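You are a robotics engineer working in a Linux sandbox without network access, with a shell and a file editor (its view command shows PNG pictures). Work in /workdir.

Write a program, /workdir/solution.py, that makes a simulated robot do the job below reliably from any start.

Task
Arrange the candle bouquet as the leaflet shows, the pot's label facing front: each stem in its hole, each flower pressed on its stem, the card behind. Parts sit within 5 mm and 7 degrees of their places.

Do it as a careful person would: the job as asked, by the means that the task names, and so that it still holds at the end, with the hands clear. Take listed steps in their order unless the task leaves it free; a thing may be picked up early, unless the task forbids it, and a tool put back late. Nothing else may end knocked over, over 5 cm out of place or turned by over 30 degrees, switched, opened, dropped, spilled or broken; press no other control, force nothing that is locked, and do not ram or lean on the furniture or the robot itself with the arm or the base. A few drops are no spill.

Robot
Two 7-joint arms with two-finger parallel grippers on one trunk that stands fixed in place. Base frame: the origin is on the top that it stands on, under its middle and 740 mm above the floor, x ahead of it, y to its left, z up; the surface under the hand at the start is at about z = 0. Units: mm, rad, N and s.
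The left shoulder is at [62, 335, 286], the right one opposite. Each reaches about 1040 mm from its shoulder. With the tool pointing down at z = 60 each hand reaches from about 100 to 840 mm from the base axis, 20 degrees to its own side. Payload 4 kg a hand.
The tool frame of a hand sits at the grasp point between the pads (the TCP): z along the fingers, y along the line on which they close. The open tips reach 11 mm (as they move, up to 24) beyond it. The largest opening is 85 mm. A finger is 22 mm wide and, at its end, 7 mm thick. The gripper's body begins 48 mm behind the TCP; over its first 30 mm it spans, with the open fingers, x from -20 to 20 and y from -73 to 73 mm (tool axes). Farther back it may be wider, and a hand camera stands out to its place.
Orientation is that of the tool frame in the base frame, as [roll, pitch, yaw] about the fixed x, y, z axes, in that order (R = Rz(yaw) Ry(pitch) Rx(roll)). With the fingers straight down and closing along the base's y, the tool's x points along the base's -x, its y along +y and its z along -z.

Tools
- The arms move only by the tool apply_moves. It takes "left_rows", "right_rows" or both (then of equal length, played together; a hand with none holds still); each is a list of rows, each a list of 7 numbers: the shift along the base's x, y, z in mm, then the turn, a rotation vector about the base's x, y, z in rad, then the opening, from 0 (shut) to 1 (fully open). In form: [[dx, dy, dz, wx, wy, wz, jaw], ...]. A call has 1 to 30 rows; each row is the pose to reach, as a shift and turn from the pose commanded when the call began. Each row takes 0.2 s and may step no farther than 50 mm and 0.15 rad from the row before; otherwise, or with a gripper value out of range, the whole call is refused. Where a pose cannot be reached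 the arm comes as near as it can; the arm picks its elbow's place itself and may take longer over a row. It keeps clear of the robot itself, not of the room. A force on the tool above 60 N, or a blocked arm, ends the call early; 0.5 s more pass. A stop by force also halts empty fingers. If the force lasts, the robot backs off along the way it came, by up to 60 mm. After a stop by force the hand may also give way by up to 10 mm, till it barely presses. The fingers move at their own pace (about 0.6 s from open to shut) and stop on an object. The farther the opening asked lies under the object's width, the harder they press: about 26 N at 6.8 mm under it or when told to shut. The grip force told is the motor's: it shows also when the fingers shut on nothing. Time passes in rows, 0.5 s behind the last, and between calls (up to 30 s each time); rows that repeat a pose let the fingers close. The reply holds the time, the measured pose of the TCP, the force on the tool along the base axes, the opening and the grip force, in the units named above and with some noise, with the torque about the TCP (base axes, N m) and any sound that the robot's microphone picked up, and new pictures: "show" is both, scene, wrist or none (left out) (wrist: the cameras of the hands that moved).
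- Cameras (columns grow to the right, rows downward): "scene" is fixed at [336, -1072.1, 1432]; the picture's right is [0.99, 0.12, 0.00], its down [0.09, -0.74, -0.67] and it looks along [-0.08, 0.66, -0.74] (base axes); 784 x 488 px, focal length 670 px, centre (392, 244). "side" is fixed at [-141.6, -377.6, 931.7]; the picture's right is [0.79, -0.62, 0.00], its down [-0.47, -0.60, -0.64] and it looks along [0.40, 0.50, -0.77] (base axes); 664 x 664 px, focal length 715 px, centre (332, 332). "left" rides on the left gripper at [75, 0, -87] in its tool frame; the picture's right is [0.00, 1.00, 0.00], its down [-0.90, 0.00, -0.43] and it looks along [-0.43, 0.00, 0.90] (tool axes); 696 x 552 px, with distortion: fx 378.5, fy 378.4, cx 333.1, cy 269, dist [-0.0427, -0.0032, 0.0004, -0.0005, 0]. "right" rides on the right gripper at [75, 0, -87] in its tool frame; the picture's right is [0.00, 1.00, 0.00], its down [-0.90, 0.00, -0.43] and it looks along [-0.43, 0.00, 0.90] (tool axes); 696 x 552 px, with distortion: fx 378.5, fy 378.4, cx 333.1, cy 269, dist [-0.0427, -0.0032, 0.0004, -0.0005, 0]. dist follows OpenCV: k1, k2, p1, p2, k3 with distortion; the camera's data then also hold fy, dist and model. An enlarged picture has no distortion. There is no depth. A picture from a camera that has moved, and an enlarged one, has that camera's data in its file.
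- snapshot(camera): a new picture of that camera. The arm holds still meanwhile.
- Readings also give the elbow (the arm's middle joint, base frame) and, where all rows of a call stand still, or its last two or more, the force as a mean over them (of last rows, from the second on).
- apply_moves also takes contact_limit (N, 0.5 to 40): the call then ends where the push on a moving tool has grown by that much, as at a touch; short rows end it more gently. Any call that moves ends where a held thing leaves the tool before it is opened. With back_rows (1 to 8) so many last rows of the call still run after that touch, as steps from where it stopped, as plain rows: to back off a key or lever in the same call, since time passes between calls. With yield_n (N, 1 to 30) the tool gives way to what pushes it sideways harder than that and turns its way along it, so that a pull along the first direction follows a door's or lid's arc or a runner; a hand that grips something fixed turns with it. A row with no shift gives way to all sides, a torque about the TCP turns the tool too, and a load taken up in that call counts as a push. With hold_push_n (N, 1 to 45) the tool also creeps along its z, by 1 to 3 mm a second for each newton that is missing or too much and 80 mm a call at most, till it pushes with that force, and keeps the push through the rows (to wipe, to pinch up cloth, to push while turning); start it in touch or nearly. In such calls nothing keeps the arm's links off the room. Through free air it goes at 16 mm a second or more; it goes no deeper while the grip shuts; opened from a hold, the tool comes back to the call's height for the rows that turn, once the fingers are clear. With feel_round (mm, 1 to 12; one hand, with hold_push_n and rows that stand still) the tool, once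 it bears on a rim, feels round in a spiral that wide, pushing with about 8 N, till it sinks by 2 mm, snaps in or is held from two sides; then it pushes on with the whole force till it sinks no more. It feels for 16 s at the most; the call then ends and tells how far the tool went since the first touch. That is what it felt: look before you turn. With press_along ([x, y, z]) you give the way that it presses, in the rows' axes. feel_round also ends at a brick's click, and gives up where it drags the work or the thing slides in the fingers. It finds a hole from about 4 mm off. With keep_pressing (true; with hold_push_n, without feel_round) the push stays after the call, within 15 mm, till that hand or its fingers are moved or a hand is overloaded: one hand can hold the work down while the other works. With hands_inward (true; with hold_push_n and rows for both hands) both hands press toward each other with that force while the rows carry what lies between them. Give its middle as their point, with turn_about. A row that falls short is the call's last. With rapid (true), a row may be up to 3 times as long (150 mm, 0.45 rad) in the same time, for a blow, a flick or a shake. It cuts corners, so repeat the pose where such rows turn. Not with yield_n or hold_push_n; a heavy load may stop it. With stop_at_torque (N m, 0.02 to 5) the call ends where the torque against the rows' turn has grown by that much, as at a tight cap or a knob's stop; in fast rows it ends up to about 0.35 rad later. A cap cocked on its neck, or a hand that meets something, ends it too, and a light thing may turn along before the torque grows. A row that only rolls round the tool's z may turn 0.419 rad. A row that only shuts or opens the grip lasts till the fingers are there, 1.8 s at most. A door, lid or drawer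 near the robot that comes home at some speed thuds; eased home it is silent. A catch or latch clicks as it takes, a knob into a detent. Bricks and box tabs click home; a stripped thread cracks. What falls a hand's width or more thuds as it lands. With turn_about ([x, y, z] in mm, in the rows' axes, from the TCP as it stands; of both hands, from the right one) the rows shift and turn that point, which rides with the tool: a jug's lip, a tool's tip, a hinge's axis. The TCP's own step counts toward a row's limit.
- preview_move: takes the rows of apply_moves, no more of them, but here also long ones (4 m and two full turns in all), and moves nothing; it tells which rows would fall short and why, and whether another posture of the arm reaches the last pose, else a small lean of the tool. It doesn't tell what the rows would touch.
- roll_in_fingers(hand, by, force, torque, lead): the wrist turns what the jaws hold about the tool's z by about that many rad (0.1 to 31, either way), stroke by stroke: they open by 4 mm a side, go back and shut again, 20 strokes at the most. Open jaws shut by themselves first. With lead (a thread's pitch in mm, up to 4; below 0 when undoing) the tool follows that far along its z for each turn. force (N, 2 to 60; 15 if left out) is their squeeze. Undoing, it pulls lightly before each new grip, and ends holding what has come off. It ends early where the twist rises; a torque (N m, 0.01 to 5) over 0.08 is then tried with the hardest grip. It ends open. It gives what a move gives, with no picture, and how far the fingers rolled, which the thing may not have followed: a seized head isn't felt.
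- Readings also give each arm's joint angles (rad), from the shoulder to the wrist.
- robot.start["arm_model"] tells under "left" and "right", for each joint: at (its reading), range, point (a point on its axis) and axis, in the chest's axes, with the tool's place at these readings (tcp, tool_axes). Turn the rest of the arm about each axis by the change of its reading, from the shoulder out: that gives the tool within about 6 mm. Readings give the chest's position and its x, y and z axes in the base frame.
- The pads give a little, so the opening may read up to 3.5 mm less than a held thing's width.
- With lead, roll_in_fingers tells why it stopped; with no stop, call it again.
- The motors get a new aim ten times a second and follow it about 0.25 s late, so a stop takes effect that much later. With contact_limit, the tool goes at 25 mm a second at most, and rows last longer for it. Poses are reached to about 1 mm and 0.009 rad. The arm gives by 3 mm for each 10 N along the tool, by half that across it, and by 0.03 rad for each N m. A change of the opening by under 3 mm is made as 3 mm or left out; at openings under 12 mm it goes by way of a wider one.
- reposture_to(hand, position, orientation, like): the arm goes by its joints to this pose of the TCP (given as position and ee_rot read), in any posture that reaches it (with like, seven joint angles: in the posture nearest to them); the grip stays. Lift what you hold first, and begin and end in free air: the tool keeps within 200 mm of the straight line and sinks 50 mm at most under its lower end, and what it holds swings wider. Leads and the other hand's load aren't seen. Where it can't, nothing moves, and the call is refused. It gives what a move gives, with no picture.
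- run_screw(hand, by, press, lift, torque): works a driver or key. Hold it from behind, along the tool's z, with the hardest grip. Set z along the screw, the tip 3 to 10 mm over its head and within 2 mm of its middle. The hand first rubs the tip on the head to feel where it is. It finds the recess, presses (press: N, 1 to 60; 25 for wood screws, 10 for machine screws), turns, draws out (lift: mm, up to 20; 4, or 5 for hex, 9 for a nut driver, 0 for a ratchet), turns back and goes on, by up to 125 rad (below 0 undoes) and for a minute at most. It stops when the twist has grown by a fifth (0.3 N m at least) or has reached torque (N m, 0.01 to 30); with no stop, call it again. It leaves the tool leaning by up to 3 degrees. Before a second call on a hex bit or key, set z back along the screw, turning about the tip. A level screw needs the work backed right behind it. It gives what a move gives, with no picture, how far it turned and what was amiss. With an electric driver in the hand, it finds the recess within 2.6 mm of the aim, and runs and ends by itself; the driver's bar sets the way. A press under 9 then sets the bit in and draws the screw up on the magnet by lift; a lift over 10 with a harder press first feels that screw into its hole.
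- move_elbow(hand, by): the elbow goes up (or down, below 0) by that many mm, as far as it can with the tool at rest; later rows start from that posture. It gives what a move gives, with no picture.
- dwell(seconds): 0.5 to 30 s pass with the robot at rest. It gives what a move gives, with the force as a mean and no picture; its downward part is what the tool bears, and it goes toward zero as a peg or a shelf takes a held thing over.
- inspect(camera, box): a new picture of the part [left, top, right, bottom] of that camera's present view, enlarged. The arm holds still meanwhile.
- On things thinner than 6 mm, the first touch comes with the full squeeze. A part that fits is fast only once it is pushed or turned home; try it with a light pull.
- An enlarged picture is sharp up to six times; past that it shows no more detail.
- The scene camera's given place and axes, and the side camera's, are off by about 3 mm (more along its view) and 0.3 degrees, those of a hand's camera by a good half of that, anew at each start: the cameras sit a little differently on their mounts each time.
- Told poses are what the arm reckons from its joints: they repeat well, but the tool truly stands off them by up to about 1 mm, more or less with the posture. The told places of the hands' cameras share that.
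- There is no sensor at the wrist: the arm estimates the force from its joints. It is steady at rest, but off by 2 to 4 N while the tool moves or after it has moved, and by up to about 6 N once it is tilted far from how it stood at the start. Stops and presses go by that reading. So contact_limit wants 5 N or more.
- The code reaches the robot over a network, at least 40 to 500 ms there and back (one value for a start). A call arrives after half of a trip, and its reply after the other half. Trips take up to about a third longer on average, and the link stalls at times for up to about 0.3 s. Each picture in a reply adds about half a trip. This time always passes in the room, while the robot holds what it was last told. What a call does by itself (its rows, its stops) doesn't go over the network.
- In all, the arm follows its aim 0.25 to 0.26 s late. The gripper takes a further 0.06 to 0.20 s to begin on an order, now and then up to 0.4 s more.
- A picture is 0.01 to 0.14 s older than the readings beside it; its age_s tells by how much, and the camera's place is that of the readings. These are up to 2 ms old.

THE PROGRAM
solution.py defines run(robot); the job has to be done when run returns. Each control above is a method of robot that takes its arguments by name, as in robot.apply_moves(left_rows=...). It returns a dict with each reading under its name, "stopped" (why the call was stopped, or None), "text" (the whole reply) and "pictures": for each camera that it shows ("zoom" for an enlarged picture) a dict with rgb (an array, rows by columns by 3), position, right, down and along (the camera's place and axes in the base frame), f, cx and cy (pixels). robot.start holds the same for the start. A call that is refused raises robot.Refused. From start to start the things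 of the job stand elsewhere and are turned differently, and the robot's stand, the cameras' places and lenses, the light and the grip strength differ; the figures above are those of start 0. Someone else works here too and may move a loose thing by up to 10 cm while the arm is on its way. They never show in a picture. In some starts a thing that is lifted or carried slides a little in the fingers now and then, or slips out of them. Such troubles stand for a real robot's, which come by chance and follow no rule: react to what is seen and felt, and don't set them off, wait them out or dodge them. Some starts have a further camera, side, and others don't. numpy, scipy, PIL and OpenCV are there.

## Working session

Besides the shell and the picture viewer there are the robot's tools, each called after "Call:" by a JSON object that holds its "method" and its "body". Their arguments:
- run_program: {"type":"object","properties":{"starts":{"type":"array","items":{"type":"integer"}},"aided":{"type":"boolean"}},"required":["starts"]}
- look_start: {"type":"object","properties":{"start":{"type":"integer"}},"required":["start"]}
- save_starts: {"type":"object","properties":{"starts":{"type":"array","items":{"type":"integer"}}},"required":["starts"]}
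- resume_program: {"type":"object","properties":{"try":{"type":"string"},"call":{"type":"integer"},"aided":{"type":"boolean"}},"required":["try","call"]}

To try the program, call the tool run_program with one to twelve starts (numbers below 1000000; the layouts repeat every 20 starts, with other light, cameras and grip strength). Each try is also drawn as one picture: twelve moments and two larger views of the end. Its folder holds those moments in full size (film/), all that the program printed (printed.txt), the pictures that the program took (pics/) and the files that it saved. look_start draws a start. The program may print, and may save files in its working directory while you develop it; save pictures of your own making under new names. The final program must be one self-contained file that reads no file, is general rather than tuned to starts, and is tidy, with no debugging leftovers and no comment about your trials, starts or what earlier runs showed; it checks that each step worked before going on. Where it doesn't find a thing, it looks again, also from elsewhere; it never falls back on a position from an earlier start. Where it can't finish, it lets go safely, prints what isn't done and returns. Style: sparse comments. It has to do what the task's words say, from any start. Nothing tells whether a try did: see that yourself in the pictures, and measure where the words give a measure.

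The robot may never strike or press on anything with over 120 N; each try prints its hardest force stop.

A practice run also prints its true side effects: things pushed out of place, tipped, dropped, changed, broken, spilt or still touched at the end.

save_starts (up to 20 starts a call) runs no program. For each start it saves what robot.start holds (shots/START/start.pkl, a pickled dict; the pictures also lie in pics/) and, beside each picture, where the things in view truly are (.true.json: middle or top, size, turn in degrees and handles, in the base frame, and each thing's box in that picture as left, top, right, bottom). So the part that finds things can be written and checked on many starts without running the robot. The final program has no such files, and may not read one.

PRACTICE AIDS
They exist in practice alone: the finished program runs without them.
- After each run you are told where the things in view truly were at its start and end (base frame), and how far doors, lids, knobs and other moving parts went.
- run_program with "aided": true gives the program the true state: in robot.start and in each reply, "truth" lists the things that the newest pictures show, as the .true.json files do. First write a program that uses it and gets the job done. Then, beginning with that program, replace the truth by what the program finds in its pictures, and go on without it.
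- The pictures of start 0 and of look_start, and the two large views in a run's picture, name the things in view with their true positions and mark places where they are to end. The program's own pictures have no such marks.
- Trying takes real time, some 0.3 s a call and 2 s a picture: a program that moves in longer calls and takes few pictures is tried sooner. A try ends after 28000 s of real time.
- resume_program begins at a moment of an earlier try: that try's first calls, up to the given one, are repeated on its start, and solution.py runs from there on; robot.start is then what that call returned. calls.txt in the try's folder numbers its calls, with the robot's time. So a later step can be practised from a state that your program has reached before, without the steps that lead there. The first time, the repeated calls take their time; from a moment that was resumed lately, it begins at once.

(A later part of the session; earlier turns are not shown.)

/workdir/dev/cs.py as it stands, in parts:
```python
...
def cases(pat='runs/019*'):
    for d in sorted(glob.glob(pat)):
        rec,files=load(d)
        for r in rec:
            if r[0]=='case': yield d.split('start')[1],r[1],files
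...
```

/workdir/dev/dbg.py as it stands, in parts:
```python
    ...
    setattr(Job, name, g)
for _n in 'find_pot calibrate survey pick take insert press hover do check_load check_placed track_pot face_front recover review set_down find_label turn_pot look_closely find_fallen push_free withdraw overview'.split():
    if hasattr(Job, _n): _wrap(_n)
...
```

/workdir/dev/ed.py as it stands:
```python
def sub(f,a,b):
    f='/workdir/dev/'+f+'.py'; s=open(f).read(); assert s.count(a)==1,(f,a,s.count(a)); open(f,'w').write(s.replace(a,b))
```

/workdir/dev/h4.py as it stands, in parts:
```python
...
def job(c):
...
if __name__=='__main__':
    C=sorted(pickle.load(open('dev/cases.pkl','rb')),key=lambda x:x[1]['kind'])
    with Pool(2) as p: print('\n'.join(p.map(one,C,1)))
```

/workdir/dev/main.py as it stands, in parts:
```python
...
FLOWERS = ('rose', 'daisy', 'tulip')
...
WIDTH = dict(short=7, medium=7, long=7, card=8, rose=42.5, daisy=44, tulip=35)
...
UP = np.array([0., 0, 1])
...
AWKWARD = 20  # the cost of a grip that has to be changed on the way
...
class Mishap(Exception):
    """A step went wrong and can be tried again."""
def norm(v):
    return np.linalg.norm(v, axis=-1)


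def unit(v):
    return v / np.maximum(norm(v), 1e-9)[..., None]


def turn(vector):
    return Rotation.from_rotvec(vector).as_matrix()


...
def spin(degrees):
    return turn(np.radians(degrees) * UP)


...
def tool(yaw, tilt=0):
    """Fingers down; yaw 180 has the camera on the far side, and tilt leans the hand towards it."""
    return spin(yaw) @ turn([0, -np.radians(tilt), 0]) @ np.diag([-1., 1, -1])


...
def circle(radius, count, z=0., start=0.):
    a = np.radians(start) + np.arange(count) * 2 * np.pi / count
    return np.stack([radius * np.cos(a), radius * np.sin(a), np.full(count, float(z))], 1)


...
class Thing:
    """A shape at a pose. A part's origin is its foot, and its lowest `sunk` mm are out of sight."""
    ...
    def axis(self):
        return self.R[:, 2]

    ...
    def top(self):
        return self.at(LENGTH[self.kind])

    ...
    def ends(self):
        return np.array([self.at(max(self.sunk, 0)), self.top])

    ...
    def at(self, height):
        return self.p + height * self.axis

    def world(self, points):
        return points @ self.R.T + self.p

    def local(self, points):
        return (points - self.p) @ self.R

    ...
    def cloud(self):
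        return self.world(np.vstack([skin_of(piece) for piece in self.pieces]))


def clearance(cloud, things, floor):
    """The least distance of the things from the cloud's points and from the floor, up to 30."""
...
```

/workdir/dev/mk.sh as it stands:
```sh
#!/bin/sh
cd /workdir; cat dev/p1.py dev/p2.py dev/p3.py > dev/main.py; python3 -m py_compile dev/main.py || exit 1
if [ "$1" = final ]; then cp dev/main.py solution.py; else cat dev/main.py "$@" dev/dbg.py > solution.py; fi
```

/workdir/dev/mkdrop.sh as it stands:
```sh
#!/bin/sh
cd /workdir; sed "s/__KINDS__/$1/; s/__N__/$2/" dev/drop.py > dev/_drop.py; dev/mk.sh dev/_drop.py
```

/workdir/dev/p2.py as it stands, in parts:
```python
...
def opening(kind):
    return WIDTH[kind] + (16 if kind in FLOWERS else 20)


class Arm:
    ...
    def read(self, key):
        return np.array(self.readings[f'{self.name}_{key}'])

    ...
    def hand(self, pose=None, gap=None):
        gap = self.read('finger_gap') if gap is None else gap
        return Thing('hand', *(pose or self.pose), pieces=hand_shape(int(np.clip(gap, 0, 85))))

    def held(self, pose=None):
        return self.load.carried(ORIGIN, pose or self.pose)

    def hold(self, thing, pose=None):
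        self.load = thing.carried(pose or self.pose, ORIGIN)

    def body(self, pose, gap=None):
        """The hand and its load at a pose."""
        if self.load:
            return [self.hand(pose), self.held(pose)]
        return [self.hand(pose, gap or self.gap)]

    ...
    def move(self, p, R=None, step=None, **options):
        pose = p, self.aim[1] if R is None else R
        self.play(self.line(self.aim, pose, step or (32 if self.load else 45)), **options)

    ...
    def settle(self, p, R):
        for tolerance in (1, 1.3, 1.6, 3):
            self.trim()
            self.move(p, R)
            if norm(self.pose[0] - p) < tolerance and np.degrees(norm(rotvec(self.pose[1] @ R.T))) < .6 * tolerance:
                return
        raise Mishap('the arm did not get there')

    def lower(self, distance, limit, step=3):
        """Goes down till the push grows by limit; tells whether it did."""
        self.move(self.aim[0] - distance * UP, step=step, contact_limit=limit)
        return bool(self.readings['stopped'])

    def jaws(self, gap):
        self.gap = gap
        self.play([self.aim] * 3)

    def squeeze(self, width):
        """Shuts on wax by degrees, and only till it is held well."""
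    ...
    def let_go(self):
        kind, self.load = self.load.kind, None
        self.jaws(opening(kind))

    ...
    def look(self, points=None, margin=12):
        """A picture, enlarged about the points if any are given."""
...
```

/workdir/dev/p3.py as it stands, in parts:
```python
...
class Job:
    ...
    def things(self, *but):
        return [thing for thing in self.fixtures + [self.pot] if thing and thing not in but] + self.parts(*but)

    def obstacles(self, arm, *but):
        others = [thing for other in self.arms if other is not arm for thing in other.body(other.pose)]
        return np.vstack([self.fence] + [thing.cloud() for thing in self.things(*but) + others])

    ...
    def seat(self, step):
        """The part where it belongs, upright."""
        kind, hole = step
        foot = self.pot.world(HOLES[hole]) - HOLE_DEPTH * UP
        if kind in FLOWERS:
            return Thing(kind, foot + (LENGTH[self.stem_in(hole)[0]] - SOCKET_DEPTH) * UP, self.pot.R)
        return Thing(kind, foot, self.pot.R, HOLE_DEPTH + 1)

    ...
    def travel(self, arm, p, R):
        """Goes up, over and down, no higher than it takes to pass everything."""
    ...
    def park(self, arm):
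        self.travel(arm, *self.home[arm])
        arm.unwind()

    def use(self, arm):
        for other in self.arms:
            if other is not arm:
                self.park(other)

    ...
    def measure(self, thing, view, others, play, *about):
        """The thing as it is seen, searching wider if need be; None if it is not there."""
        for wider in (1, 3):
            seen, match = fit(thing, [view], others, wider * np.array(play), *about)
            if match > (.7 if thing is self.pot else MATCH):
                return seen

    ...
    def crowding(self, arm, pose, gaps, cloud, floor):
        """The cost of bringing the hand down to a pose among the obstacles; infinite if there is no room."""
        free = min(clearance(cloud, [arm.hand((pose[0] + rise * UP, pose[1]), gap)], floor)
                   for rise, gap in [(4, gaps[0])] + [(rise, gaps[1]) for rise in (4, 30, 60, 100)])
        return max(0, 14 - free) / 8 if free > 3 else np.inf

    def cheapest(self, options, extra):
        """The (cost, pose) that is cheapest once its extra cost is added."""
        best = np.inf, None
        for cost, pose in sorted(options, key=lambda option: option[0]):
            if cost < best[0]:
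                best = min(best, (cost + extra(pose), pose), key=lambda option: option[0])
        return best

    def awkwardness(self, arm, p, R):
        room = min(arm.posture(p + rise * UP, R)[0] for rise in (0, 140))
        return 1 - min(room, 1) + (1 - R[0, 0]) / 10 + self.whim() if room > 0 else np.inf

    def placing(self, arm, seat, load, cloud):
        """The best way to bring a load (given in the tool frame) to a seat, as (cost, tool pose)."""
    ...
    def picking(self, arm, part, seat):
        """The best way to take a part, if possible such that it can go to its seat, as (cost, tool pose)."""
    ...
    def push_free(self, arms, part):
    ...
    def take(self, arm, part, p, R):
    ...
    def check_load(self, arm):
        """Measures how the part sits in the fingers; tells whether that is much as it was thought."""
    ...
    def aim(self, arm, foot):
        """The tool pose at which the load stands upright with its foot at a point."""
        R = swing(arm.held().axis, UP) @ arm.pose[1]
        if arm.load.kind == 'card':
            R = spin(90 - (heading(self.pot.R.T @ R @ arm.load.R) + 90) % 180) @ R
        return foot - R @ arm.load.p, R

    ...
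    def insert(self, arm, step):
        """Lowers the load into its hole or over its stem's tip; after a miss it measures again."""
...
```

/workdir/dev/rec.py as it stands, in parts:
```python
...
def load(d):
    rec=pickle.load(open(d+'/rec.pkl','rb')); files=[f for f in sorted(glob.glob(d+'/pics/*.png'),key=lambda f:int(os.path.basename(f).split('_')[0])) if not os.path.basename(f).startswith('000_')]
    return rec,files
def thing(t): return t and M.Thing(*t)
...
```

View /workdir/dev/m.png

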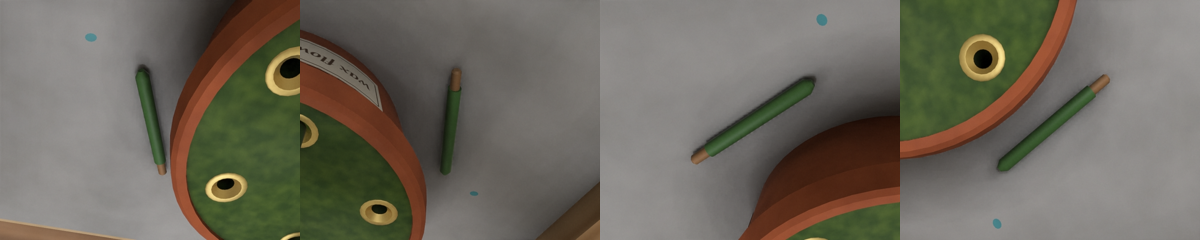

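```bash
cd /workdir/dev; cp p3.py p3_b.py; cp p2.py p2_b.py; cat ed.py; python3 - <<'E'
import sys; sys.path.insert(0,'/workdir/dev')
from ed import sub
sub('p2','''    def lower(self, distance, limit, step=3):
        """Goes down till the push grows by limit; tells whether it did."""
        self.move(self.aim[0] - distance * UP, step=step, contact_limit=limit)
''','''    def feel(self, shift, limit, step=3):
        """Moves till the push grows by limit; tells whether it did."""
        self.move(self.aim[0] + shift, step=step, contact_limit=limit)
''')
sub('p3','''    for yaw, tilt in product(range(0, 360, 15), (0, 15, 22, 30, 45, 57, 75, 90, 110, 130, 150)):
        if kind in FLOWERS:
            heights = [] if tilt < 22 else [usual if tilt <= 45 else 28]
        elif kind == 'card':
            heights = [usual] * (yaw % 180 == 90) if tilt < 45 else [15, 45, 80, 112] * (yaw % 180 == 0)
        else:
            heights = [usual] if tilt < 45 else np.linspace(12, usual, 4)
        for height in heights:
            yield abs(tilt - (22 if kind in FLOWERS else 15)) / 20, (height * UP, tool(yaw, tilt))
''','''    if kind in FLOWERS:
        holds = [(abs(tilt - 22) / 20, tilt, usual if tilt <= 45 else 28)
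                 for tilt in (22, 30, 45, 57, 75, 90, 110, 130, 150)]
    else:
        holds = [(abs(tilt - 15) / 20, tilt, usual) for tilt in (0, 15, 22, 30)]
        holds += [(3 + abs(tilt - 90) / 10 + 4 * (height > usual - 42), tilt, height)
                  for tilt in (78, 90, 102) for height in range(10, min(usual, 120), 14)]
    for yaw, (cost, tilt, height) in product(range(0, 360, 15), holds):
        if kind != 'card' or yaw % 180 == (90 if height == usual else 0):
            yield cost, (height * UP, tool(yaw, tilt))


def way_in(R):
    """The way, as upright as can be, along which the open fingers slide past a part."""
    return unit(UP - R[2, 1] * R[:, 1])
''')
sub('p3','''        others = [thing for other in self.arms if other is not arm for thing in other.body(other.pose)]
        return np.vstack([self.fence] + [thing.cloud() for thing in self.things(*but) + others])
''','''        things = self.things(*but) + [self.other(arm).hand()]
        return np.vstack([self.fence] + [thing.cloud() for thing in things])

    def other(self, arm):
        return self.arms[arm is self.arms[0]]
''')
sub('p3','''        for other in self.arms:
            if other is not arm:
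                self.park(other)
''','''        self.park(self.other(arm))
''')
sub('p3','''        free = min(clearance(cloud, [arm.hand((pose[0] + rise * UP, pose[1]), gap)], floor)
                   for rise, gap in [(4, gaps[0])] + [(rise, gaps[1]) for rise in (4, 30, 60, 100)])
        return max(0, 14 - free) / 8 if free > 3 else np.inf
''','''        (p, R), free = pose, 14
        for rise, gap in [(4, gaps[0])] + [(rise, gaps[1]) for rise in (4, 30, 60, 100)]:
            free = min(free, clearance(cloud, [arm.hand((p + rise * way_in(R), R), gap)], floor))
            if free < 3:
                return np.inf
        return (14 - free) / 8
''')
sub('p3','''            back = ((part.middle - part.cloud()) @ way).max() + 22
            for yaw, tilt in product(range(0, 360, 30), (-30, 0, 30)):
                R = tool(yaw, tilt)
                p = part.middle - back * way - 20 * R[:, 2]
                p[2] += part.bottom + 2 - arm.hand((p, R), 0).bottom
                options.append((self.awkwardness(arm, p, R) - room / 15, ((p, R), (back + 45) * way)))

        def extra(stroke):
            (p, R), shift = stroke
            return max(self.crowding(arm, (p + share * shift, R), (0, 0), cloud, part.bottom)
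                       for share in np.linspace(0, 1, 6))
        return self.cheapest(options, extra)
''','''            back, across = ((part.middle - part.cloud()) @ way).max() + 22, np.cross(UP, way)
            for yaw, lean in product(range(0, 360, 90), (0 * way, across, -across, -way)):
                R = turn(.5 * np.cross(UP, lean)) @ tool(yaw + np.degrees(np.arctan2(way[1], way[0])))
                p = part.middle - back * way + 3 * lean - 24 * R[:, 2]
                p[2] += part.bottom + 2 - arm.hand((p, R), 0).bottom
                options.append((self.awkwardness(arm, p, R) - room / 15, ((p, R), (back + 35) * way)))

        def extra(stroke):
            (p, R), shift = stroke
            places = [p + rise * UP for rise in (0, 30, 60, 100)] + [p + shift * i / 5 for i in range(1, 6)]
            free = all(clearance(standing, [arm.hand((q, R), 0)], -np.inf) > 3 for q in places)
            return 0 if free else np.inf
        return self.cheapest(options, extra)
''')
sub('p3','''            _, pose, arm = min(plans, key=lambda plan: plan[0])
            if not pose:
                self.push_free(arms, part)
                raise Mishap('it had to be pushed free')
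            self.use(arm)
            self.take(arm, part, *pose)
        finally:
            self.loose.remove(part)
        return arm
''','''            cost, pose, arm = min(plans, key=lambda plan: plan[0])
            if not pose:
                self.push_free(arms, part)
                raise Mishap('it had to be pushed free')
            self.use(arm)
            self.take(arm, part, *pose)
        finally:
            self.loose.remove(part)
        return self.hand_over(arm, seat) if cost >= AWKWARD and kind not in FLOWERS else arm
''')
sub('p3','''                if arm.lower(50, 7, 5):
                    arm.move(arm.pose[0] + 1.5 * UP)
                arm.move(arm.aim[0] + shift, step=5, contact_limit=7)
                return arm.move(arm.aim[0] - 8 * unit(shift))
''','''                if arm.feel(-50 * UP, 7, 5):
                    arm.move(arm.pose[0] + 1.5 * UP)
                start = arm.aim[0]
                arm.feel(shift, 7, 5)
                return arm.move(start, step=12)
''')
sub('p3','''        kind, rise = part.kind, max(part.ends[:, 2].max() - p[2], 0) + 50
        arm.gap = opening(kind)
        self.travel(arm, p + rise * UP, R)
        view = arm.look(part.ends, 25)
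        seen = self.measure(part, view, self.things(part), [4, 4, .6, 1.5, 1.5, 8])
        if not seen or norm(seen.middle - part.middle) > 15:
            raise Mishap('it is not where it was')
        p, R = seen.world(part.local(p)), seen.R @ part.R.T @ R
        arm.settle(p + (rise - 20) * UP, R)
        lying = kind not in FLOWERS and abs(part.axis[2]) < .5
        if arm.lower(rise - 20 + 2 * lying, 7 if lying else 10, 5):
            if arm.pose[0][2] > p[2] + 4:
                raise Mishap('the fingers hit something')
            arm.move(arm.pose[0] + .7 * UP)
        if kind in FLOWERS:
            arm.jaws(WIDTH[kind] + 2)
            arm.squeeze(WIDTH[kind])
        else:
            arm.jaws(0)
        if abs(arm.read('finger_gap') - WIDTH[kind] + 1.5) > (6 if kind in FLOWERS else 3.5):
            raise Mishap('the fingers missed it')
        arm.hold(seen)
        arm.load.sunk = -np.inf
''','''        rise = max(part.ends[:, 2].max() - p[2], 0) + 30
        arm.gap = opening(part.kind)
        self.travel(arm, p + (rise + 20) * way_in(R), R)
        view = arm.look(part.ends, 25)
        seen = self.measure(part, view, self.things(part), [4, 4, .6, 1.5, 1.5, 8])
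        if not seen or norm(seen.middle - part.middle) > 15:
            raise Mishap('it is not where it was')
        self.grasp(arm, seen, seen.world(part.local(p)), seen.R @ part.R.T @ R, rise)

    def grasp(self, arm, part, p, R, rise):
        """Comes in from rise above a pose and shuts; for a lying stick the tips feel for the board."""
        kind, way = part.kind, way_in(R)
        lying = kind not in FLOWERS and abs(part.axis[2]) < .3
        arm.settle(p + rise * way, R)
        if arm.feel(-(rise + 2 * lying) * way, 7 if lying else 10, 5) and arm.pose[0][2] > p[2] + 4:
            raise Mishap('the fingers hit something')
        if kind in FLOWERS:
            arm.jaws(WIDTH[kind] + 2)
            arm.squeeze(WIDTH[kind])
        else:
            arm.jaws(0)
        if abs(arm.read('finger_gap') - WIDTH[kind] + 1.5) > (6 if kind in FLOWERS else 3.5):
            raise Mishap('the fingers missed it')
        arm.hold(part)
        arm.load.sunk = -np.inf

    def hand_over(self, giver, seat):
        """Passes a stick that is held crosswise to the other hand, which takes it by its top."""
        taker, station = self.other(giver), turn([giver.side * np.pi / 4, 0, 0]) @ spin(90)
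        giver.move(giver.pose[0] + 36 * UP, step=12)
        offer = Thing(seat.kind, [400, 30 * giver.side, 260], station)
        pose = self.placing(giver, offer, giver.load, self.obstacles(giver))[1]
        if not pose:
            return giver
        self.travel(giver, *pose)
        self.check_load(giver)
        cost, pose = self.picking(taker, giver.held(), seat)
        if cost >= AWKWARD:
            return giver
        (p, R), taker.gap = pose, opening(seat.kind)
        self.travel(taker, p + 70 * way_in(R), R)
        self.grasp(taker, giver.held(), p, R, 50)
        giver.let_go()
        giver.move(giver.aim[0] - 70 * giver.aim[1][:, 2], step=15)
        return taker
''')
sub('p3','arm.lower(25, 7)','arm.feel(-25 * UP, 7)')
sub('p3','arm.lower(above + depth, limit, 2.5)','arm.feel(-(above + depth) * UP, limit, 2.5)')
E
sed -i "s/find_fallen push_free/find_fallen hand_over push_free/" dbg.py; grep -n 'lower(' p?.py; cd ..; dev/mk.sh; OMP_NUM_THREADS=1 timeout 550 python3 dev/h4.py
```

```text
def sub(f,a,b):
    f='/workdir/dev/'+f+'.py'; s=open(f).read(); assert s.count(a)==1,(f,a,s.count(a)); open(f,'w').write(s.replace(a,b))
11   card     90 [96 18  5]        l   inf               | r   inf               | push inf None | push inf None 3s
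4    card     99 [ 92 154  16]     l   inf               | r   inf               | push inf None | push inf None 2s
6    card     90 [ 97 148   4]     l   inf               | r   inf               | push inf None | push inf None 2s
7    card     90 [ 80 328   5]     l  24.7 t 0 g 90 h 10 | r  26.3 t12 g102 h 10 1s
8    card    113 [ 93 188  36]     l   inf               | r  23.6 t23 g 90 h 10 0s
9    card     90 [ 86 152   6]     l   inf               | r   inf               | push inf None | push inf None 2s
11   daisy   151 [ -53 -228   20]  r  27.3 t32 g130 h 10 | l  26.4 t40 g110 h 15 1s
4    daisy    57 [ -4 -39  78]     r   inf               | l   5.5 t30 g 57 h 35 1s
6    daisy    56 [   5 -238   18]  r  25.2 t33 g 90 h 31 | l  26.6 t56 g110 h 32 0s
7    daisy   151 [  21 -125   19]  r  28.4 t 2 g150 h 19 | l   inf               0s
18.1 daisy    56 [-104 -252   18]  r   inf               | l   inf               | push -1.5 (array([ 56., -56.,   0.]), 0) | push -0.6 (array([54., 54.,  0.]), 29) 2s
11   long     95 [  2 103   9]     l   inf               | r  28.2 t 5 g 90 h106 2s
4    long     90 [ 65 106   4]     l  24.5 t 0 g 90 h 24 | r  24.2 t 0 g 90 h 24 2s
6    long     90 [-17  98   4]     l   inf               | r  29.9 t12 g 78 h108 2s
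7    long     94 [  8 107   8]     l   inf               | r   inf               | push -2.5 (array([-122.,    0.,    0.]), 29) | push -3.2 (array([122.,   0.,   0.]), 29) 4s
8    long     89 [-20  35  64]     l   inf               | r   inf               | push inf None | push inf None 4s
9    long     90 [ 33 114   6]     l  24.2 t 4 g 90 h 24 | r  24.2 t11 g 90 h 38 3s
18.0 long      4 [123 192  65]     l   0.8 t14 g 15 h124 | r   1.2 t11 g 15 h124 17s
11   medium   90 [ 44 112   5]     l  26.1 t13 g 78 h 52 | r   inf               1s
4    medium   90 [54 96  4]        l   inf               | r   inf               | push -3.0 (array([-60.,  35.,   0.]), 29) | push -3.1 (array([ 60., -35.,   0.]), 0) 3s
6    medium   90 [73 61  4]        l   inf               | r   inf               | push -3.4 (array([-26.,  96.,   0.]), 29) | push -3.3 (array([-26.,  96.,   0.]), 29) 2s
7    medium   90 [56 90  4]        l   inf               | r  24.3 t 3 g 90 h 10 1s
8    medium   90 [ 63 111   3]     l   inf               | r   inf               | push -3.6 (array([ 90., -52.,   0.]), 0) | push -3.4 (array([ 90., -52.,   0.]), 0) 2s
11   rose      0 [  -1 -278   25]  r   0.5 t22 g 22 h 36 | l   1.6 t22 g 22 h 36 4s
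4    rose    142 [  28 -132   21]  r   inf               | l   inf               | push -4.8 (array([79.,  0.,  0.]), 0) | push -4.4 (array([-74., -20.,   0.]), 29) 1s
6    rose     80 [  1 -41  81]     r   3.8 t40 g 45 h 38 | l   3.1 t40 g 45 h 38 1s
7    rose     60 [  58 -107   19]  r   4.8 t16 g 57 h 33 | l   4.0 t16 g 57 h 33 1s
8    rose    142 [  15 -147   21]  r  27.6 t14 g130 h 20 | l  26.9 t14 g130 h 20 0s
9    rose     55 [  9 -57 122]     r   inf               | l   2.5 t51 g 30 h 42 0s
18.2 rose      0 [-39 -25  86]     r   0.3 t22 g 22 h 36 | l   0.7 t22 g 22 h 36 1s
6    short     0 [-75 188  35]     l   0.7 t15 g 15 h 67 | r   0.8 t15 g 15 h 67 19s
18.3 short     0 [-9 45 95]        l   0.7 t15 g 15 h 67 | r   0.7 t15 g 15 h 67 24s
11   tulip    66 [10  8 79]        r   3.3 t32 g 45 h 42 | l   2.7 t32 g 45 h 42 0s
4    tulip    66 [ -70 -117   18]  r   inf               | l   inf               | push -3.4 (array([ 71., -19.,   0.]), 29) | push -4.6 (array([-72., -19.,   0.]), 29) 3s
6    tulip    90 [-106 -161   19]  r  25.3 t31 g 90 h 28 | l   4.6 t33 g 57 h 28 1s
7    tulip    66 [ -89 -122   18]  r   3.4 t26 g 45 h 41 | l   3.5 t21 g 45 h 39 1s
8    tulip    67 [ 12 -36  77]     r   inf               | l   4.0 t22 g 45 h 39 0s
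9    tulip    65 [ 5 -9 77]        r   inf               | l   inf               | push inf None | push inf None 2s
18.0 tulip    20 [-101 -197   43]  r   0.2 t20 g 22 h 37 | l   0.2 t29 g 22 h 37 1s
```

```bash
cd /workdir; cat > dev/h5.py <<'E'
import sys; sys.path.insert(0,'dev')
from h4 import *
import cv2
C=pickle.load(open('dev/cases.pkl','rb'))
sel=[(s,c,p) for s,c,p in C if (str(s),c['kind']) in {('11','card'),('4','card'),('6','card'),('9','card'),('8','long'),('9','tulip')}]
ims=[]
for s,c,p in sel:
    j=job(c); part=thing(p); im=np.full((400,400,3),255,np.uint8)
    def px(q): return np.c_[300-(q[:,1]-j.board[1])*.9+20, 200-(q[:,0]-j.board[0])*.9].astype(int)
    for q,col in ((j.obstacles(j.arms[0]),None),(part.cloud(),(0,0,255))):
        q=q[q[:,2]<200]; q=q[np.argsort(q[:,2])]
        for (u,v),z in zip(px(q),q[:,2]): cv2.circle(im,(int(u),int(v)),1,col or (200-int(z),200-int(z),200-int(z)),-1)
    cv2.putText(im,f'{s} {part.kind} {part.axis.round(2)}',(5,15),0,.45,(0,0,0)); ims.append(im)
cv2.imwrite('dev/m.png',np.vstack([np.hstack(ims[:3]),np.hstack(ims[3:6])]))
E
python3 dev/h5.py
```

```text
(no output)
```

View /workdir/dev/m.png

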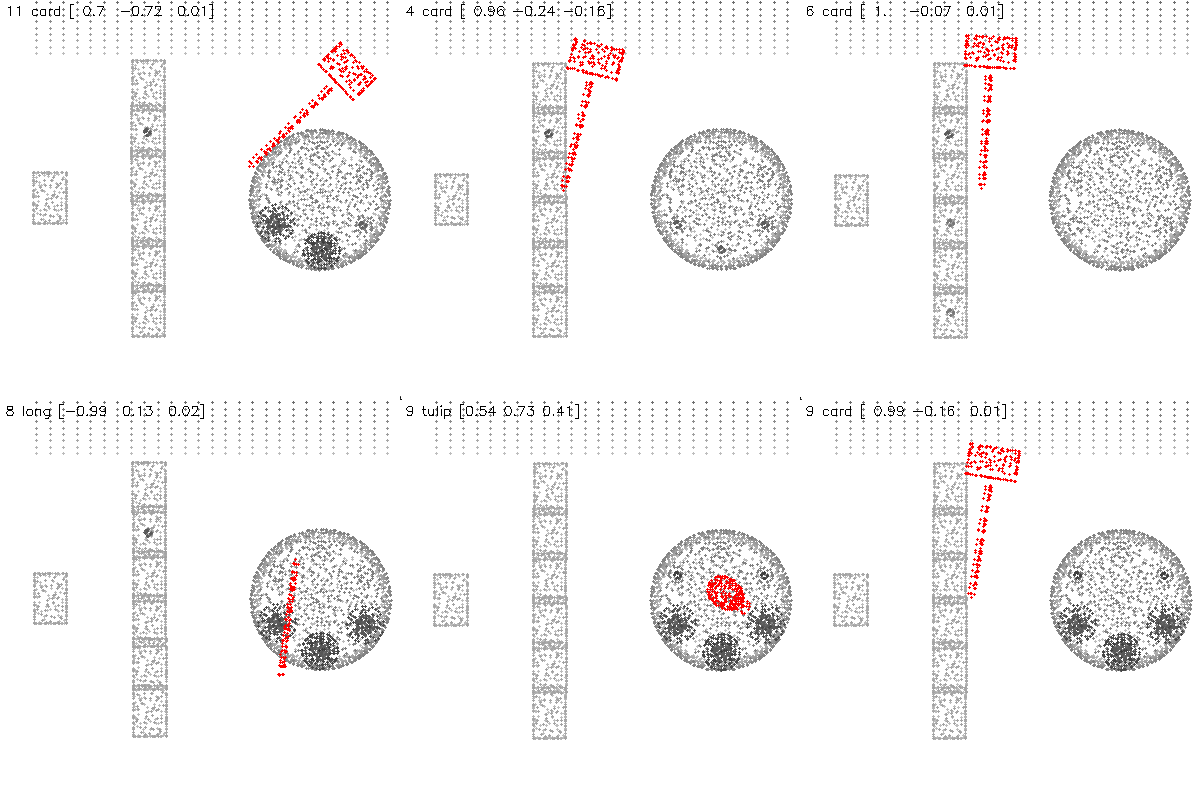

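```bash
cd /workdir/dev; python3 - <<'E'
import sys; sys.path.insert(0,'/workdir/dev')
from ed import sub
sub('p3','''        """The best stroke to push a part towards free room, as (cost, (tool pose, shift))."""''',
'''        """The best stroke to push a part, or drag the card, to free room, as (cost, (tool pose, shift))."""''')
sub('p3','''            back, across = ((part.middle - part.cloud()) @ way).max() + 22, np.cross(UP, way)
''','''            back, across = ((part.middle - part.cloud()) @ way).max() + 22, np.cross(UP, way)
            start, length = (part.at(148), 50) if part.kind == 'card' else (part.middle - back * way, back + 35)
''')
sub('p3','''                p = part.middle - back * way + 3 * lean - 24 * R[:, 2]
''','''                p = start + 3 * lean - 24 * R[:, 2]
''')
sub('p3','''((p, R), (back + 45) * way)))''' if False else '''((p, R), (back + 35) * way)))''','''((p, R), length * way)))''')
sub('p3','''                if arm.feel(-50 * UP, 7, 5):
                    arm.move(arm.pose[0] + 1.5 * UP)
                start = arm.aim[0]
                arm.feel(shift, 7, 5)
                return arm.move(start, step=12)
''','''                drag = part.kind == 'card'
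                if arm.feel(-50 * UP, 7, 5):
                    arm.move(arm.pose[0] + (-1.5 if drag else 1.5) * UP)
                start = arm.aim[0]
                arm.feel(shift, 14 if drag else 7, 5)
                return drag or arm.move(start, step=12)
''')
E
cd ..; dev/mk.sh; sed -i "s/C=sorted(pickle.load(open('dev\/cases.pkl','rb')),key=lambda x:x\[1\]\['kind'\])/C=[c for c in sorted(pickle.load(open('dev\/cases.pkl','rb')),key=lambda x:x[1]['kind']) if len(sys.argv)<2 or c[1]['kind'] in sys.argv]/" dev/h4.py; OMP_NUM_THREADS=1 timeout 550 python3 dev/h4.py card;  dev/mkdrop.sh "('short','medium','long')" 2
```

```text
11   card     90 [96 18  5]        l   inf               | r   inf               | push -3.4 (array([13., 48.,  0.]), 29) | push -3.1 (array([13., 48.,  0.]), 29) 1s
4    card     99 [ 92 154  16]     l   inf               | r   inf               | push -3.5 (array([ -0., -50.,   0.]), 0) | push -3.5 (array([ -0., -50.,   0.]), 0) 1s
6    card     90 [ 97 148   4]     l   inf               | r   inf               | push inf None | push -3.1 (array([ -0., -50.,   0.]), 29) 2s
7    card     90 [ 80 328   5]     l  24.7 t 0 g 90 h 10 | r  26.3 t12 g102 h 10 1s
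8    card    113 [ 93 188  36]     l   inf               | r  23.6 t23 g 90 h 10 0s
9    card     90 [ 86 152   6]     l   inf               | r   inf               | push -3.3 (array([-43., -25.,   0.]), 0) | push -3.3 (array([-43., -25.,   0.]), 0) 1s
```

Call:
{"method": "run_program", "body": {"starts": [36,37,38,39], "aided": true}}

```text
start 36: the program ran to its end; ended at 1291 s after 406 calls; force stops 0; side effects: none; picture: runs/022_start36/film.png
truly, at the start (base frame, mm): long stem middle [438.0, 120.0, 78.0], turned -90.0 degrees; medium stem middle [339.0, 121.0, 63.0], turned -90.0 degrees; medium stem middle [389.0, 121.0, 63.0], turned -90.0 degrees; short stem middle [240.0, 120.0, 48.0], turned -90.0 degrees; short stem middle [190.0, 120.0, 48.0], turned -90.0 degrees; short stem middle [290.0, 120.0, 48.0], turned -90.0 degrees; card pick middle [317.0, 228.0, 98.0], turned -90.0 degrees; wax rose middle [315.0, -370.0, 49.0], turned -90.0 degrees; wax tulip middle [410.0, -370.0, 51.0], turned -90.0 degrees; wax tulip middle [220.0, -275.0, 51.0], turned -90.0 degrees; wax daisy middle [220.0, -370.0, 45.0], turned -90.0 degrees; wax rose middle [410.0, -275.0, 49.0], turned -90.0 degrees; wax daisy middle [315.0, -275.0, 45.0], turned -90.0 degrees; bouquet leaflet middle [585.0, -70.0, 133.0], turned -90.0 degrees; flower pot middle [315.0, -70.0, 44.0], turned -90.0 degrees; pale work board middle [315.0, -70.0, 19.0], turned -90.0 degrees
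truly, at the end (base frame, mm): long stem middle [438.0, 120.0, 78.0], turned -90.0 degrees; medium stem middle [340.0, 120.0, 63.0], turned -90.0 degrees; medium stem middle [389.0, 121.0, 63.0], turned -90.0 degrees; short stem middle [259.0, -70.0, 73.0], turned -89.0 degrees; short stem middle [190.0, 120.0, 48.0], turned -90.0 degrees; short stem middle [329.0, 21.0, 16.0], turned 97.0 degrees; card pick middle [318.0, 229.0, 98.0], turned -90.0 degrees; wax rose middle [315.0, -370.0, 49.0], turned -90.0 degrees; wax tulip middle [410.0, -370.0, 51.0], turned -90.0 degrees; wax tulip middle [220.0, -275.0, 51.0], turned -90.0 degrees; wax daisy middle [220.0, -370.0, 45.0], turned -90.0 degrees; wax rose middle [410.0, -275.0, 49.0], turned -90.0 degrees; wax daisy middle [315.0, -275.0, 45.0], turned -90.0 degrees
DROP ('short', 2) 0.43 [205 hover] short stem at hole 2: it slipped out of the fingers
[371 pick] short stem at hole 2: it had to be pushed free
[514 push_free] short stem at hole 2: it cannot be reached
[756 push_free] short stem at hole 2: it cannot be reached
[895 push_free] short stem at hole 2: it cannot be reached
[1026 push_free] short stem at hole 2: it cannot be reached
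[1156 push_free] short stem at hole 2: it cannot be reached
[1291 push_free] short stem at hole 2: it cannot be reached
Not done: short stem at hole 2, short stem at hole 4, rose at hole 3, daisy at hole 2, daisy at hole 4, medium stem at hole 1, medium stem at hole 5, tulip at hole 1, tulip at hole 5, long stem at hole 6, rose at hole 6, card at hole 0
t 1291.4 pics 131 cpu 473 MB 413

start 37: the program ran to its end; ended at 2112 s after 759 calls; force stops 0; side effects: none; picture: runs/022_start37/film.png
truly, at the start (base frame, mm): long stem middle [438.0, 120.0, 78.0], turned -90.0 degrees; medium stem middle [339.0, 121.0, 63.0], turned -90.0 degrees; medium stem middle [389.0, 121.0, 63.0], turned -90.0 degrees; short stem middle [240.0, 120.0, 48.0], turned -90.0 degrees; short stem middle [190.0, 120.0, 48.0], turned -90.0 degrees; short stem middle [290.0, 120.0, 48.0], turned -90.0 degrees; card pick middle [317.0, 228.0, 98.0], turned -90.0 degrees; wax rose middle [315.0, -370.0, 49.0], turned -90.0 degrees; wax tulip middle [410.0, -370.0, 51.0], turned -90.0 degrees; wax tulip middle [220.0, -275.0, 51.0], turned -90.0 degrees; wax daisy middle [220.0, -370.0, 45.0], turned -90.0 degrees; wax rose middle [410.0, -275.0, 49.0], turned -90.0 degrees; wax daisy middle [315.0, -275.0, 45.0], turned -90.0 degrees; bouquet leaflet middle [585.0, -70.0, 133.0], turned -90.0 degrees; flower pot middle [315.0, -70.0, 44.0], turned -90.0 degrees; pale work board middle [315.0, -70.0, 19.0], turned -90.0 degrees
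truly, at the end (base frame, mm): long stem middle [438.0, 120.0, 78.0], turned -90.0 degrees; medium stem middle [343.0, -21.0, 88.0], turned -76.0 degrees; medium stem middle [312.0, -52.0, 76.0], turned -94.0 degrees; short stem middle [259.0, -71.0, 73.0], turned 152.0 degrees; short stem middle [288.0, -119.0, 73.0], turned -90.0 degrees; short stem middle [287.0, -21.0, 73.0], turned -90.0 degrees; card pick middle [321.0, 228.0, 97.0], turned -91.0 degrees; wax rose middle [315.0, -370.0, 49.0], turned -90.0 degrees; wax tulip middle [410.0, -370.0, 51.0], turned -90.0 degrees; wax tulip middle [220.0, -275.0, 51.0], turned -90.0 degrees; wax daisy middle [289.0, -119.0, 118.0], turned -91.0 degrees; wax rose middle [260.0, -72.0, 122.0], turned -84.0 degrees; wax daisy middle [288.0, -20.0, 118.0], turned -88.0 degrees
DROP ('short', 3) 0.12 [175 hover] short stem at hole 3: it slipped out of the fingers
[325 pick] short stem at hole 3: it had to be pushed free
[474 pick] short stem at hole 3: it had to be pushed free
[625 pick] short stem at hole 3: it had to be pushed free
[762 pick] short stem at hole 3: it had to be pushed free
DROP ('medium', 5) 0.72 [1172 hover] medium stem at hole 5: it slipped out of the fingers
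[1312 push_free] medium stem at hole 5: it cannot be reached
[1491 push_free] medium stem at hole 5: it cannot be reached
[1625 push_free] medium stem at hole 5: it cannot be reached
[1753 push_free] medium stem at hole 5: it cannot be reached
[1884 push_free] medium stem at hole 5: it cannot be reached
[1998 push_free] medium stem at hole 5: it cannot be reached
[2112 push_free] medium stem at hole 5: it cannot be reached
Not done: medium stem at hole 5, tulip at hole 1, tulip at hole 5, long stem at hole 6, rose at hole 6, card at hole 0
t 2112.0 pics 226 cpu 646 MB 419

start 38: the program ran to its end; ended at 1169 s after 369 calls; force stops 0; side effects: none; picture: runs/022_start38/film.png
truly, at the start (base frame, mm): long stem middle [438.0, 120.0, 78.0], turned -90.0 degrees; medium stem middle [339.0, 121.0, 63.0], turned -90.0 degrees; medium stem middle [389.0, 121.0, 63.0], turned -90.0 degrees; short stem middle [240.0, 120.0, 48.0], turned -90.0 degrees; short stem middle [190.0, 120.0, 48.0], turned -90.0 degrees; short stem middle [290.0, 120.0, 48.0], turned -90.0 degrees; card pick middle [317.0, 228.0, 98.0], turned -90.0 degrees; wax rose middle [315.0, -370.0, 49.0], turned -90.0 degrees; wax tulip middle [410.0, -370.0, 51.0], turned -90.0 degrees; wax tulip middle [220.0, -275.0, 51.0], turned -90.0 degrees; wax daisy middle [220.0, -370.0, 45.0], turned -90.0 degrees; wax rose middle [410.0, -275.0, 49.0], turned -90.0 degrees; wax daisy middle [315.0, -275.0, 45.0], turned -90.0 degrees; flower pot middle [315.0, -70.0, 44.0], turned -90.0 degrees; pale work board middle [315.0, -70.0, 19.0], turned -90.0 degrees; bouquet leaflet middle [585.0, -70.0, 133.0], turned -90.0 degrees
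truly, at the end (base frame, mm): long stem middle [438.0, 120.0, 78.0], turned -90.0 degrees; medium stem middle [339.0, 121.0, 63.0], turned -90.0 degrees; medium stem middle [389.0, 121.0, 63.0], turned -90.0 degrees; short stem middle [259.0, -70.0, 73.0], turned -74.0 degrees; short stem middle [190.0, 120.0, 48.0], turned -90.0 degrees; short stem middle [268.0, -2.0, 16.0], turned 116.0 degrees; card pick middle [318.0, 228.0, 98.0], turned -90.0 degrees; wax rose middle [315.0, -370.0, 49.0], turned -90.0 degrees; wax tulip middle [410.0, -370.0, 51.0], turned -90.0 degrees; wax tulip middle [220.0, -275.0, 51.0], turned -90.0 degrees; wax daisy middle [220.0, -370.0, 45.0], turned -90.0 degrees; wax rose middle [410.0, -275.0, 49.0], turned -90.0 degrees; wax daisy middle [315.0, -275.0, 45.0], turned -90.0 degrees
DROP ('short', 2) 0.65 [212 hover] short stem at hole 2: it slipped out of the fingers
[349 push_free] short stem at hole 2: it cannot be reached
[497 push_free] short stem at hole 2: it cannot be reached
[632 push_free] short stem at hole 2: it cannot be reached
[766 push_free] short stem at hole 2: it cannot be reached
[900 push_free] short stem at hole 2: it cannot be reached
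[1033 push_free] short stem at hole 2: it cannot be reached
[1169 push_free] short stem at hole 2: it cannot be reached
Not done: short stem at hole 2, short stem at hole 4, rose at hole 3, daisy at hole 2, daisy at hole 4, medium stem at hole 1, medium stem at hole 5, tulip at hole 1, tulip at hole 5, long stem at hole 6, rose at hole 6, card at hole 0
t 1169.2 pics 123 cpu 403 MB 417

start 39: the program ran to its end; ended at 1058 s after 471 calls; force stops 0; side effects: none; picture: runs/022_start39/film.png
truly, at the start (base frame, mm): long stem middle [438.0, 120.0, 78.0], turned -90.0 degrees; medium stem middle [339.0, 121.0, 63.0], turned -90.0 degrees; medium stem middle [389.0, 121.0, 63.0], turned -90.0 degrees; short stem middle [240.0, 120.0, 48.0], turned -90.0 degrees; short stem middle [190.0, 120.0, 48.0], turned -90.0 degrees; short stem middle [290.0, 120.0, 48.0], turned -90.0 degrees; card pick middle [317.0, 228.0, 98.0], turned -90.0 degrees; wax rose middle [315.0, -370.0, 49.0], turned -90.0 degrees; wax tulip middle [410.0, -370.0, 51.0], turned -90.0 degrees; wax tulip middle [220.0, -275.0, 51.0], turned -90.0 degrees; wax daisy middle [220.0, -370.0, 45.0], turned -90.0 degrees; wax rose middle [410.0, -275.0, 49.0], turned -90.0 degrees; wax daisy middle [315.0, -275.0, 45.0], turned -90.0 degrees; flower pot middle [315.0, -70.0, 44.0], turned -90.0 degrees; bouquet leaflet middle [585.0, -70.0, 133.0], turned -90.0 degrees; pale work board middle [315.0, -70.0, 19.0], turned -90.0 degrees
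truly, at the end (base frame, mm): long stem middle [428.0, 235.0, 16.0], turned -50.0 degrees; medium stem middle [342.0, -21.0, 88.0], turned 68.0 degrees; medium stem middle [343.0, -118.0, 88.0], turned 175.0 degrees; short stem middle [258.0, -70.0, 73.0], turned -88.0 degrees; short stem middle [286.0, -119.0, 73.0], turned -90.0 degrees; short stem middle [288.0, -21.0, 73.0], turned -87.0 degrees; card pick middle [321.0, 229.0, 97.0], turned -90.0 degrees; wax rose middle [315.0, -370.0, 49.0], turned -90.0 degrees; wax tulip middle [342.0, -115.0, 154.0], turned -88.0 degrees; wax tulip middle [341.0, -20.0, 154.0], turned -93.0 degrees; wax daisy middle [285.0, -118.0, 118.0], turned -92.0 degrees; wax rose middle [257.0, -70.0, 122.0], turned -93.0 degrees; wax daisy middle [289.0, -21.0, 118.0], turned -90.0 degrees
DROP ('medium', 1) 0.18 [417 hover] medium stem at hole 1: it slipped out of the fingers
DROP ('medium', 5) 0.34 [604 hover] medium stem at hole 5: it slipped out of the fingers
[956 insert] long stem at hole 6: it does not go in
[969 find_label] long stem at hole 6: there is no place to look from
[982 find_label] long stem at hole 6: there is no place to look from
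[993 find_label] long stem at hole 6: there is no place to look from
[1003 find_label] long stem at hole 6: there is no place to look from
[1015 find_label] long stem at hole 6: there is no place to look from
[1029 find_label] long stem at hole 6: there is no place to look from
[1041 find_label] long stem at hole 6: there is no place to look from
Not done: long stem at hole 6, rose at hole 6, card at hole 0
t 1057.8 pics 122 cpu 209 MB 419
```

```bash
cd /workdir/runs/022_start39; awk '$1>880 && $1<985' log.txt | cut -c1-200 | sed 's/ q \[.*\] *\(\[.*\)$/ \1/' | grep -v 'track_pot' | head -90
```

```text
 881.5     . r 1 [ 343.6 -120.1  182.2] F [1.4 0.4 2.1] g 33.9 18.5 q [ 0.1  0.5 -0.5  1.8 -0.   1.2 -0.8] 
 883.7     . r 7 [ 343.9 -120.6  167.8] F [1.2 0.6 2.4] g 33.9 18.2 q [ 0.1  0.5 -0.5  1.8 -0.   1.1 -0.8] 
 883.7 press ['right', ('tulip', 5)]
 884.8     . r 1 [ 343.9 -120.6  167.8] F [1.2 0.6 2.4] g 33.9 18.3 q [ 0.1  0.5 -0.5  1.8 -0.   1.1 -0.8] 
 886.4     . r 4 [ 344.7 -119.3  164. ] F [-0.7 -0.3  9.7] g 33.9 18.2 q [ 0.1  0.5 -0.5  1.8 -0.   1.1 -0.8] 
 887.7     . r 2 [ 344.4 -119.4  163.1] F [-1.5  1.2 13.3] g 33.9 18.3 ['heard: snap']
 888.8     . r 1 [ 344.4 -119.9  163.9] F [-0.2  2.7  0.8] g 33.9 17.9 q [ 0.1  0.5 -0.5  1.8 -0.   1.1 -0.8] 
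 890.7     . r 3 [ 344.5 -119.8  163.9] F [2.6 1.9 1.2] g 51.5 0.1 q [ 0.1  0.5 -0.5  1.8 -0.   1.1 -0.8] 
 892.5     . r 4 [ 344.8 -119.9  235.6] F [ 0.   1.6 -1.1] g 51.5 0.1 q [ 0.1  0.4 -0.5  1.7 -0.   1.3 -0.8] 
 892.5   fit check_placed tulip pic [98] moved [0.  2.3 0.2] tilt 1.8 match 77 err [ 1.7 -0.5 -0.6] 2 0.3s
 892.5 do [('long', 6)]
 892.5 pick [('long', 6)]
 896.7     . r 8 [ 360.3 -400.2  388.6] F [1.8 0.8 1.1] g 51.5 0.0 q [-0.4 -0.  -0.2  1.6 -0.   1.6  0.2] 
 896.7 take ['left']
 910.6     . l 9 [433.7 118.3 191.9] F [0.8 1.4 1.7] g 26.9 0.1 q [ 0.6  0.6 -0.   1.5  0.1  1.3  0.2] 
 910.6   fit take long pic [99] moved [ 0.1  0.  -0.2] tilt 1.9 match 75 err [-1.4  0.2 -1. ] 2 0.2s
 912.5     . l 1 [434.1 119.3 171.9] F [1.7 1.4 1.6] g 26.9 0.1 q [ 0.6  0.6 -0.1  1.6  0.1  1.2  0.3] 
 914.9     . l 8 [434.6 120.1 135.8] F [1.4 1.  1.4] g 26.9 0.1 q [ 0.6  0.6 -0.1  1.6  0.1  1.1  0.3] 
 916.6     . l 3 [434.7 120.1 135.7] F [1.5 1.3 1.8] g 6.7 32.5 q [ 0.6  0.6 -0.   1.6  0.2  1.1  0.3] 
 916.6 insert ['left', ('long', 6)]
 918.0     . l 3 [434.8 119.9 172.7] F [ 0.6  1.8 -0.9] g 6.7 32.4 q [ 0.6  0.6 -0.1  1.6  0.1  1.2  0.3] 
 918.0 hover ['left', ('long', 6)]
 921.0     . l 6 [434.2 119.7 333. ] F [0.9 0.6 0. ] g 6.7 32.2 q [ 0.6  0.5 -0.1  1.2  0.1  1.7  0.4] 
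 923.5     . l 8 [324.8 -79.8 331.7] F [1.1 2.2 0.4] g 6.7 32.4 q [ 0.9  0.6 -0.1  0.9 -0.   1.8 -0.2] 
 925.2     . l 4 [324.7 -80.2 225.9] F [-0.6  1.1 -0.1] g 6.7 31.9 q [ 0.9  0.7 -0.1  1.2 -0.   1.5 -0.2] 
 925.2   fit check_load long pic [100] moved [-5.2  6.4 -0.2] tilt 3.7 match 85 err [-4.8  3.2 -0.7] 1 0.2s
 927.9     . l 1 [314.7 -70.9 208.6] F [0.9 0.4 0. ] g 6.7 32.4 q [ 0.9  0.6 -0.1  1.3  0.   1.4 -0.2] 
 930.6     . l 20 [315.  -71.  195.6] F [ 1.8 -0.3  2.6] g 6.7 32.3 ['stopped in row 9 (left hand): the force on the tool changed by as much']
 932.4     . l 4 [314.8 -70.7 231.2] F [0.3 0.7 0.3] g 6.7 32.2 q [ 0.9  0.6 -0.1  1.3  0.   1.4 -0.2] 
 932.4 hover ['left', ('long', 6)]
 933.5     . l 1 [322.4 -79.1 227. ] F [ 1.5  0.6 -0.4] g 6.7 32.8 q [ 0.9  0.6 -0.1  1.3  0.   1.4 -0.2] 
 933.5   fit check_load long pic [102] moved [-2.1  2.1 -0. ] tilt 1.2 match 87 err [-4.4  4.1 -1.6] 4 0.2s
 936.3     . l 1 [314.4 -70.1 209. ] F [0.9 1.5 0.3] g 6.7 32.7 q [ 0.9  0.6 -0.1  1.4  0.   1.3 -0.2] 
 939.1     . l 20 [314.4 -70.4 195.1] F [2.6 1.9 2.6] g 6.7 32.0 ['stopped in row 10 (left hand): the force on the tool changed by as muc']
 940.7     . l 4 [314.4 -70.9 231.6] F [ 0.8 -0.1 -1.1] g 6.7 32.4 q [ 0.9  0.6 -0.1  1.3  0.   1.4 -0.2] 
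 940.7 hover ['left', ('long', 6)]
 941.9     . l 1 [322.8 -78.4 226.6] F [0.4 2.3 2.9] g 6.7 32.1 q [ 0.9  0.6 -0.1  1.3  0.   1.4 -0.2] 
 941.9   fit check_load long pic [104] moved [-1.   0.7  0. ] tilt 0.4 match 88 err [-5.6  4.7 -1.9] 6 0.2s
 944.6     . l 1 [316.  -73.  209.4] F [0.1 1.3 0.4] g 6.7 32.4 q [ 0.9  0.6 -0.1  1.4  0.   1.3 -0.2] 
 947.5     . l 20 [316.  -73.6 195.2] F [ 0.4 -0.4  4.7] g 6.7 32.0 ['stopped in row 10 (left hand): the force on the tool changed by as muc']
 949.2     . l 4 [316.3 -73.  230.9] F [ 0.9 -0.8 -0.8] g 6.7 32.0 q [ 0.9  0.6 -0.1  1.3  0.   1.4 -0.2] 
 949.2 hover ['left', ('long', 6)]
 950.4     . l 1 [322.2 -78.7 226.7] F [ 1.5  1.4 -0.9] g 6.7 32.4 q [ 0.9  0.6 -0.1  1.3  0.   1.4 -0.2] 
 950.4   fit check_load long pic [106] moved [ 0. -0. -0.] tilt 0.2 match 86 err [-4.9  4.6 -1.5] 5 0.2s
 953.2     . l 1 [312.3 -69.1 209.3] F [1.6 0.  1.3] g 6.7 32.5 q [ 0.9  0.6 -0.1  1.4  0.   1.3 -0.2] 
 956.0     . l 20 [312.3 -68.8 195.1] F [2.1 1.7 4.4] g 6.7 32.2 ['stopped in row 10 (left hand): the force on the tool changed by as muc']
 956.0 MISHAP in insert it does not go in
 956.0 withdraw []
 958.7     . l 9 [312.3 -68.7 374.5] F [ 2.5  1.9 -0.9] g 6.7 32.5 q [ 0.9  0.5 -0.1  1.   0.   1.8 -0.2] 
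 961.9     . l 11 [359.3 259.8 390.2] F [ 1.2 -0.8  0.3] g 6.7 32.0 q [ 0.4 -0.   0.2  1.6  0.   1.5 -0.2] 
 961.9 recover []
 961.9 find_pot []
 963.5     . l 3 [399.9 199.4 390.1] F [-1.1  1.7  2. ] g 6.7 32.4 q [ 0.5  0.1  0.1  1.5 -0.   1.6 -0.3] 
 966.1     . r 5 [ 399.9 -199.7  390.1] F [0.3 1.6 0.1] g 51.5 0.1 q [-0.   0.1 -0.5  1.5  0.1  1.6 -0.4] 
 966.1 face_front []
 966.1 find_label []
 969.1     . r 5 [ 359.  -401.9  390.4] F [1.6 0.1 0.8] g 51.5 0.0 q [-0.4 -0.  -0.2  1.6 -0.   1.5  0.2] 
 969.1 MISHAP in find_label there is no place to look from
 969.1 withdraw []
 971.4     . l 3 [359.2 259.9 389.8] F [ 1.2 -1.5 -0.6] g 6.7 32.5 q [ 0.4 -0.   0.2  1.6  0.   1.5 -0.2] 
 971.4 recover []
 971.4 find_pot []
 973.6     . l 3 [401.  200.6 390.6] F [1.9 0.1 1.8] g 6.7 32.1 q [ 0.5  0.1  0.1  1.5 -0.   1.6 -0.3] 
 976.9     . r 5 [ 399.4 -201.7  390.5] F [1.2 0.  1.7] g 51.5 0.1 q [-0.   0.1 -0.5  1.5  0.1  1.6 -0.4] 
 976.9 face_front []
 976.9 find_label []
 980.0     . r 5 [ 358.9 -402.8  389.8] F [ 1.6 -0.8 -0.4] g 51.5 0.0 q [-0.4 -0.  -0.1  1.6 -0.   1.6  0.2] 
 981.9     . r 1 [ 359.6 -399.6  389.7] F [ 0.  -1.2  1.5] g 51.5 0.1 q [-0.4 -0.  -0.2  1.6  0.   1.6  0.2] 
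 981.9 MISHAP in find_label there is no place to look from
 981.9 withdraw []
 984.8     . l 3 [359.2 259.1 389.4] F [ 2.9 -1.6  0.9] g 6.7 31.9 q [ 0.4 -0.   0.2  1.6  0.   1.5 -0.2] 
 984.8 recover []
 984.8 find_pot []
```

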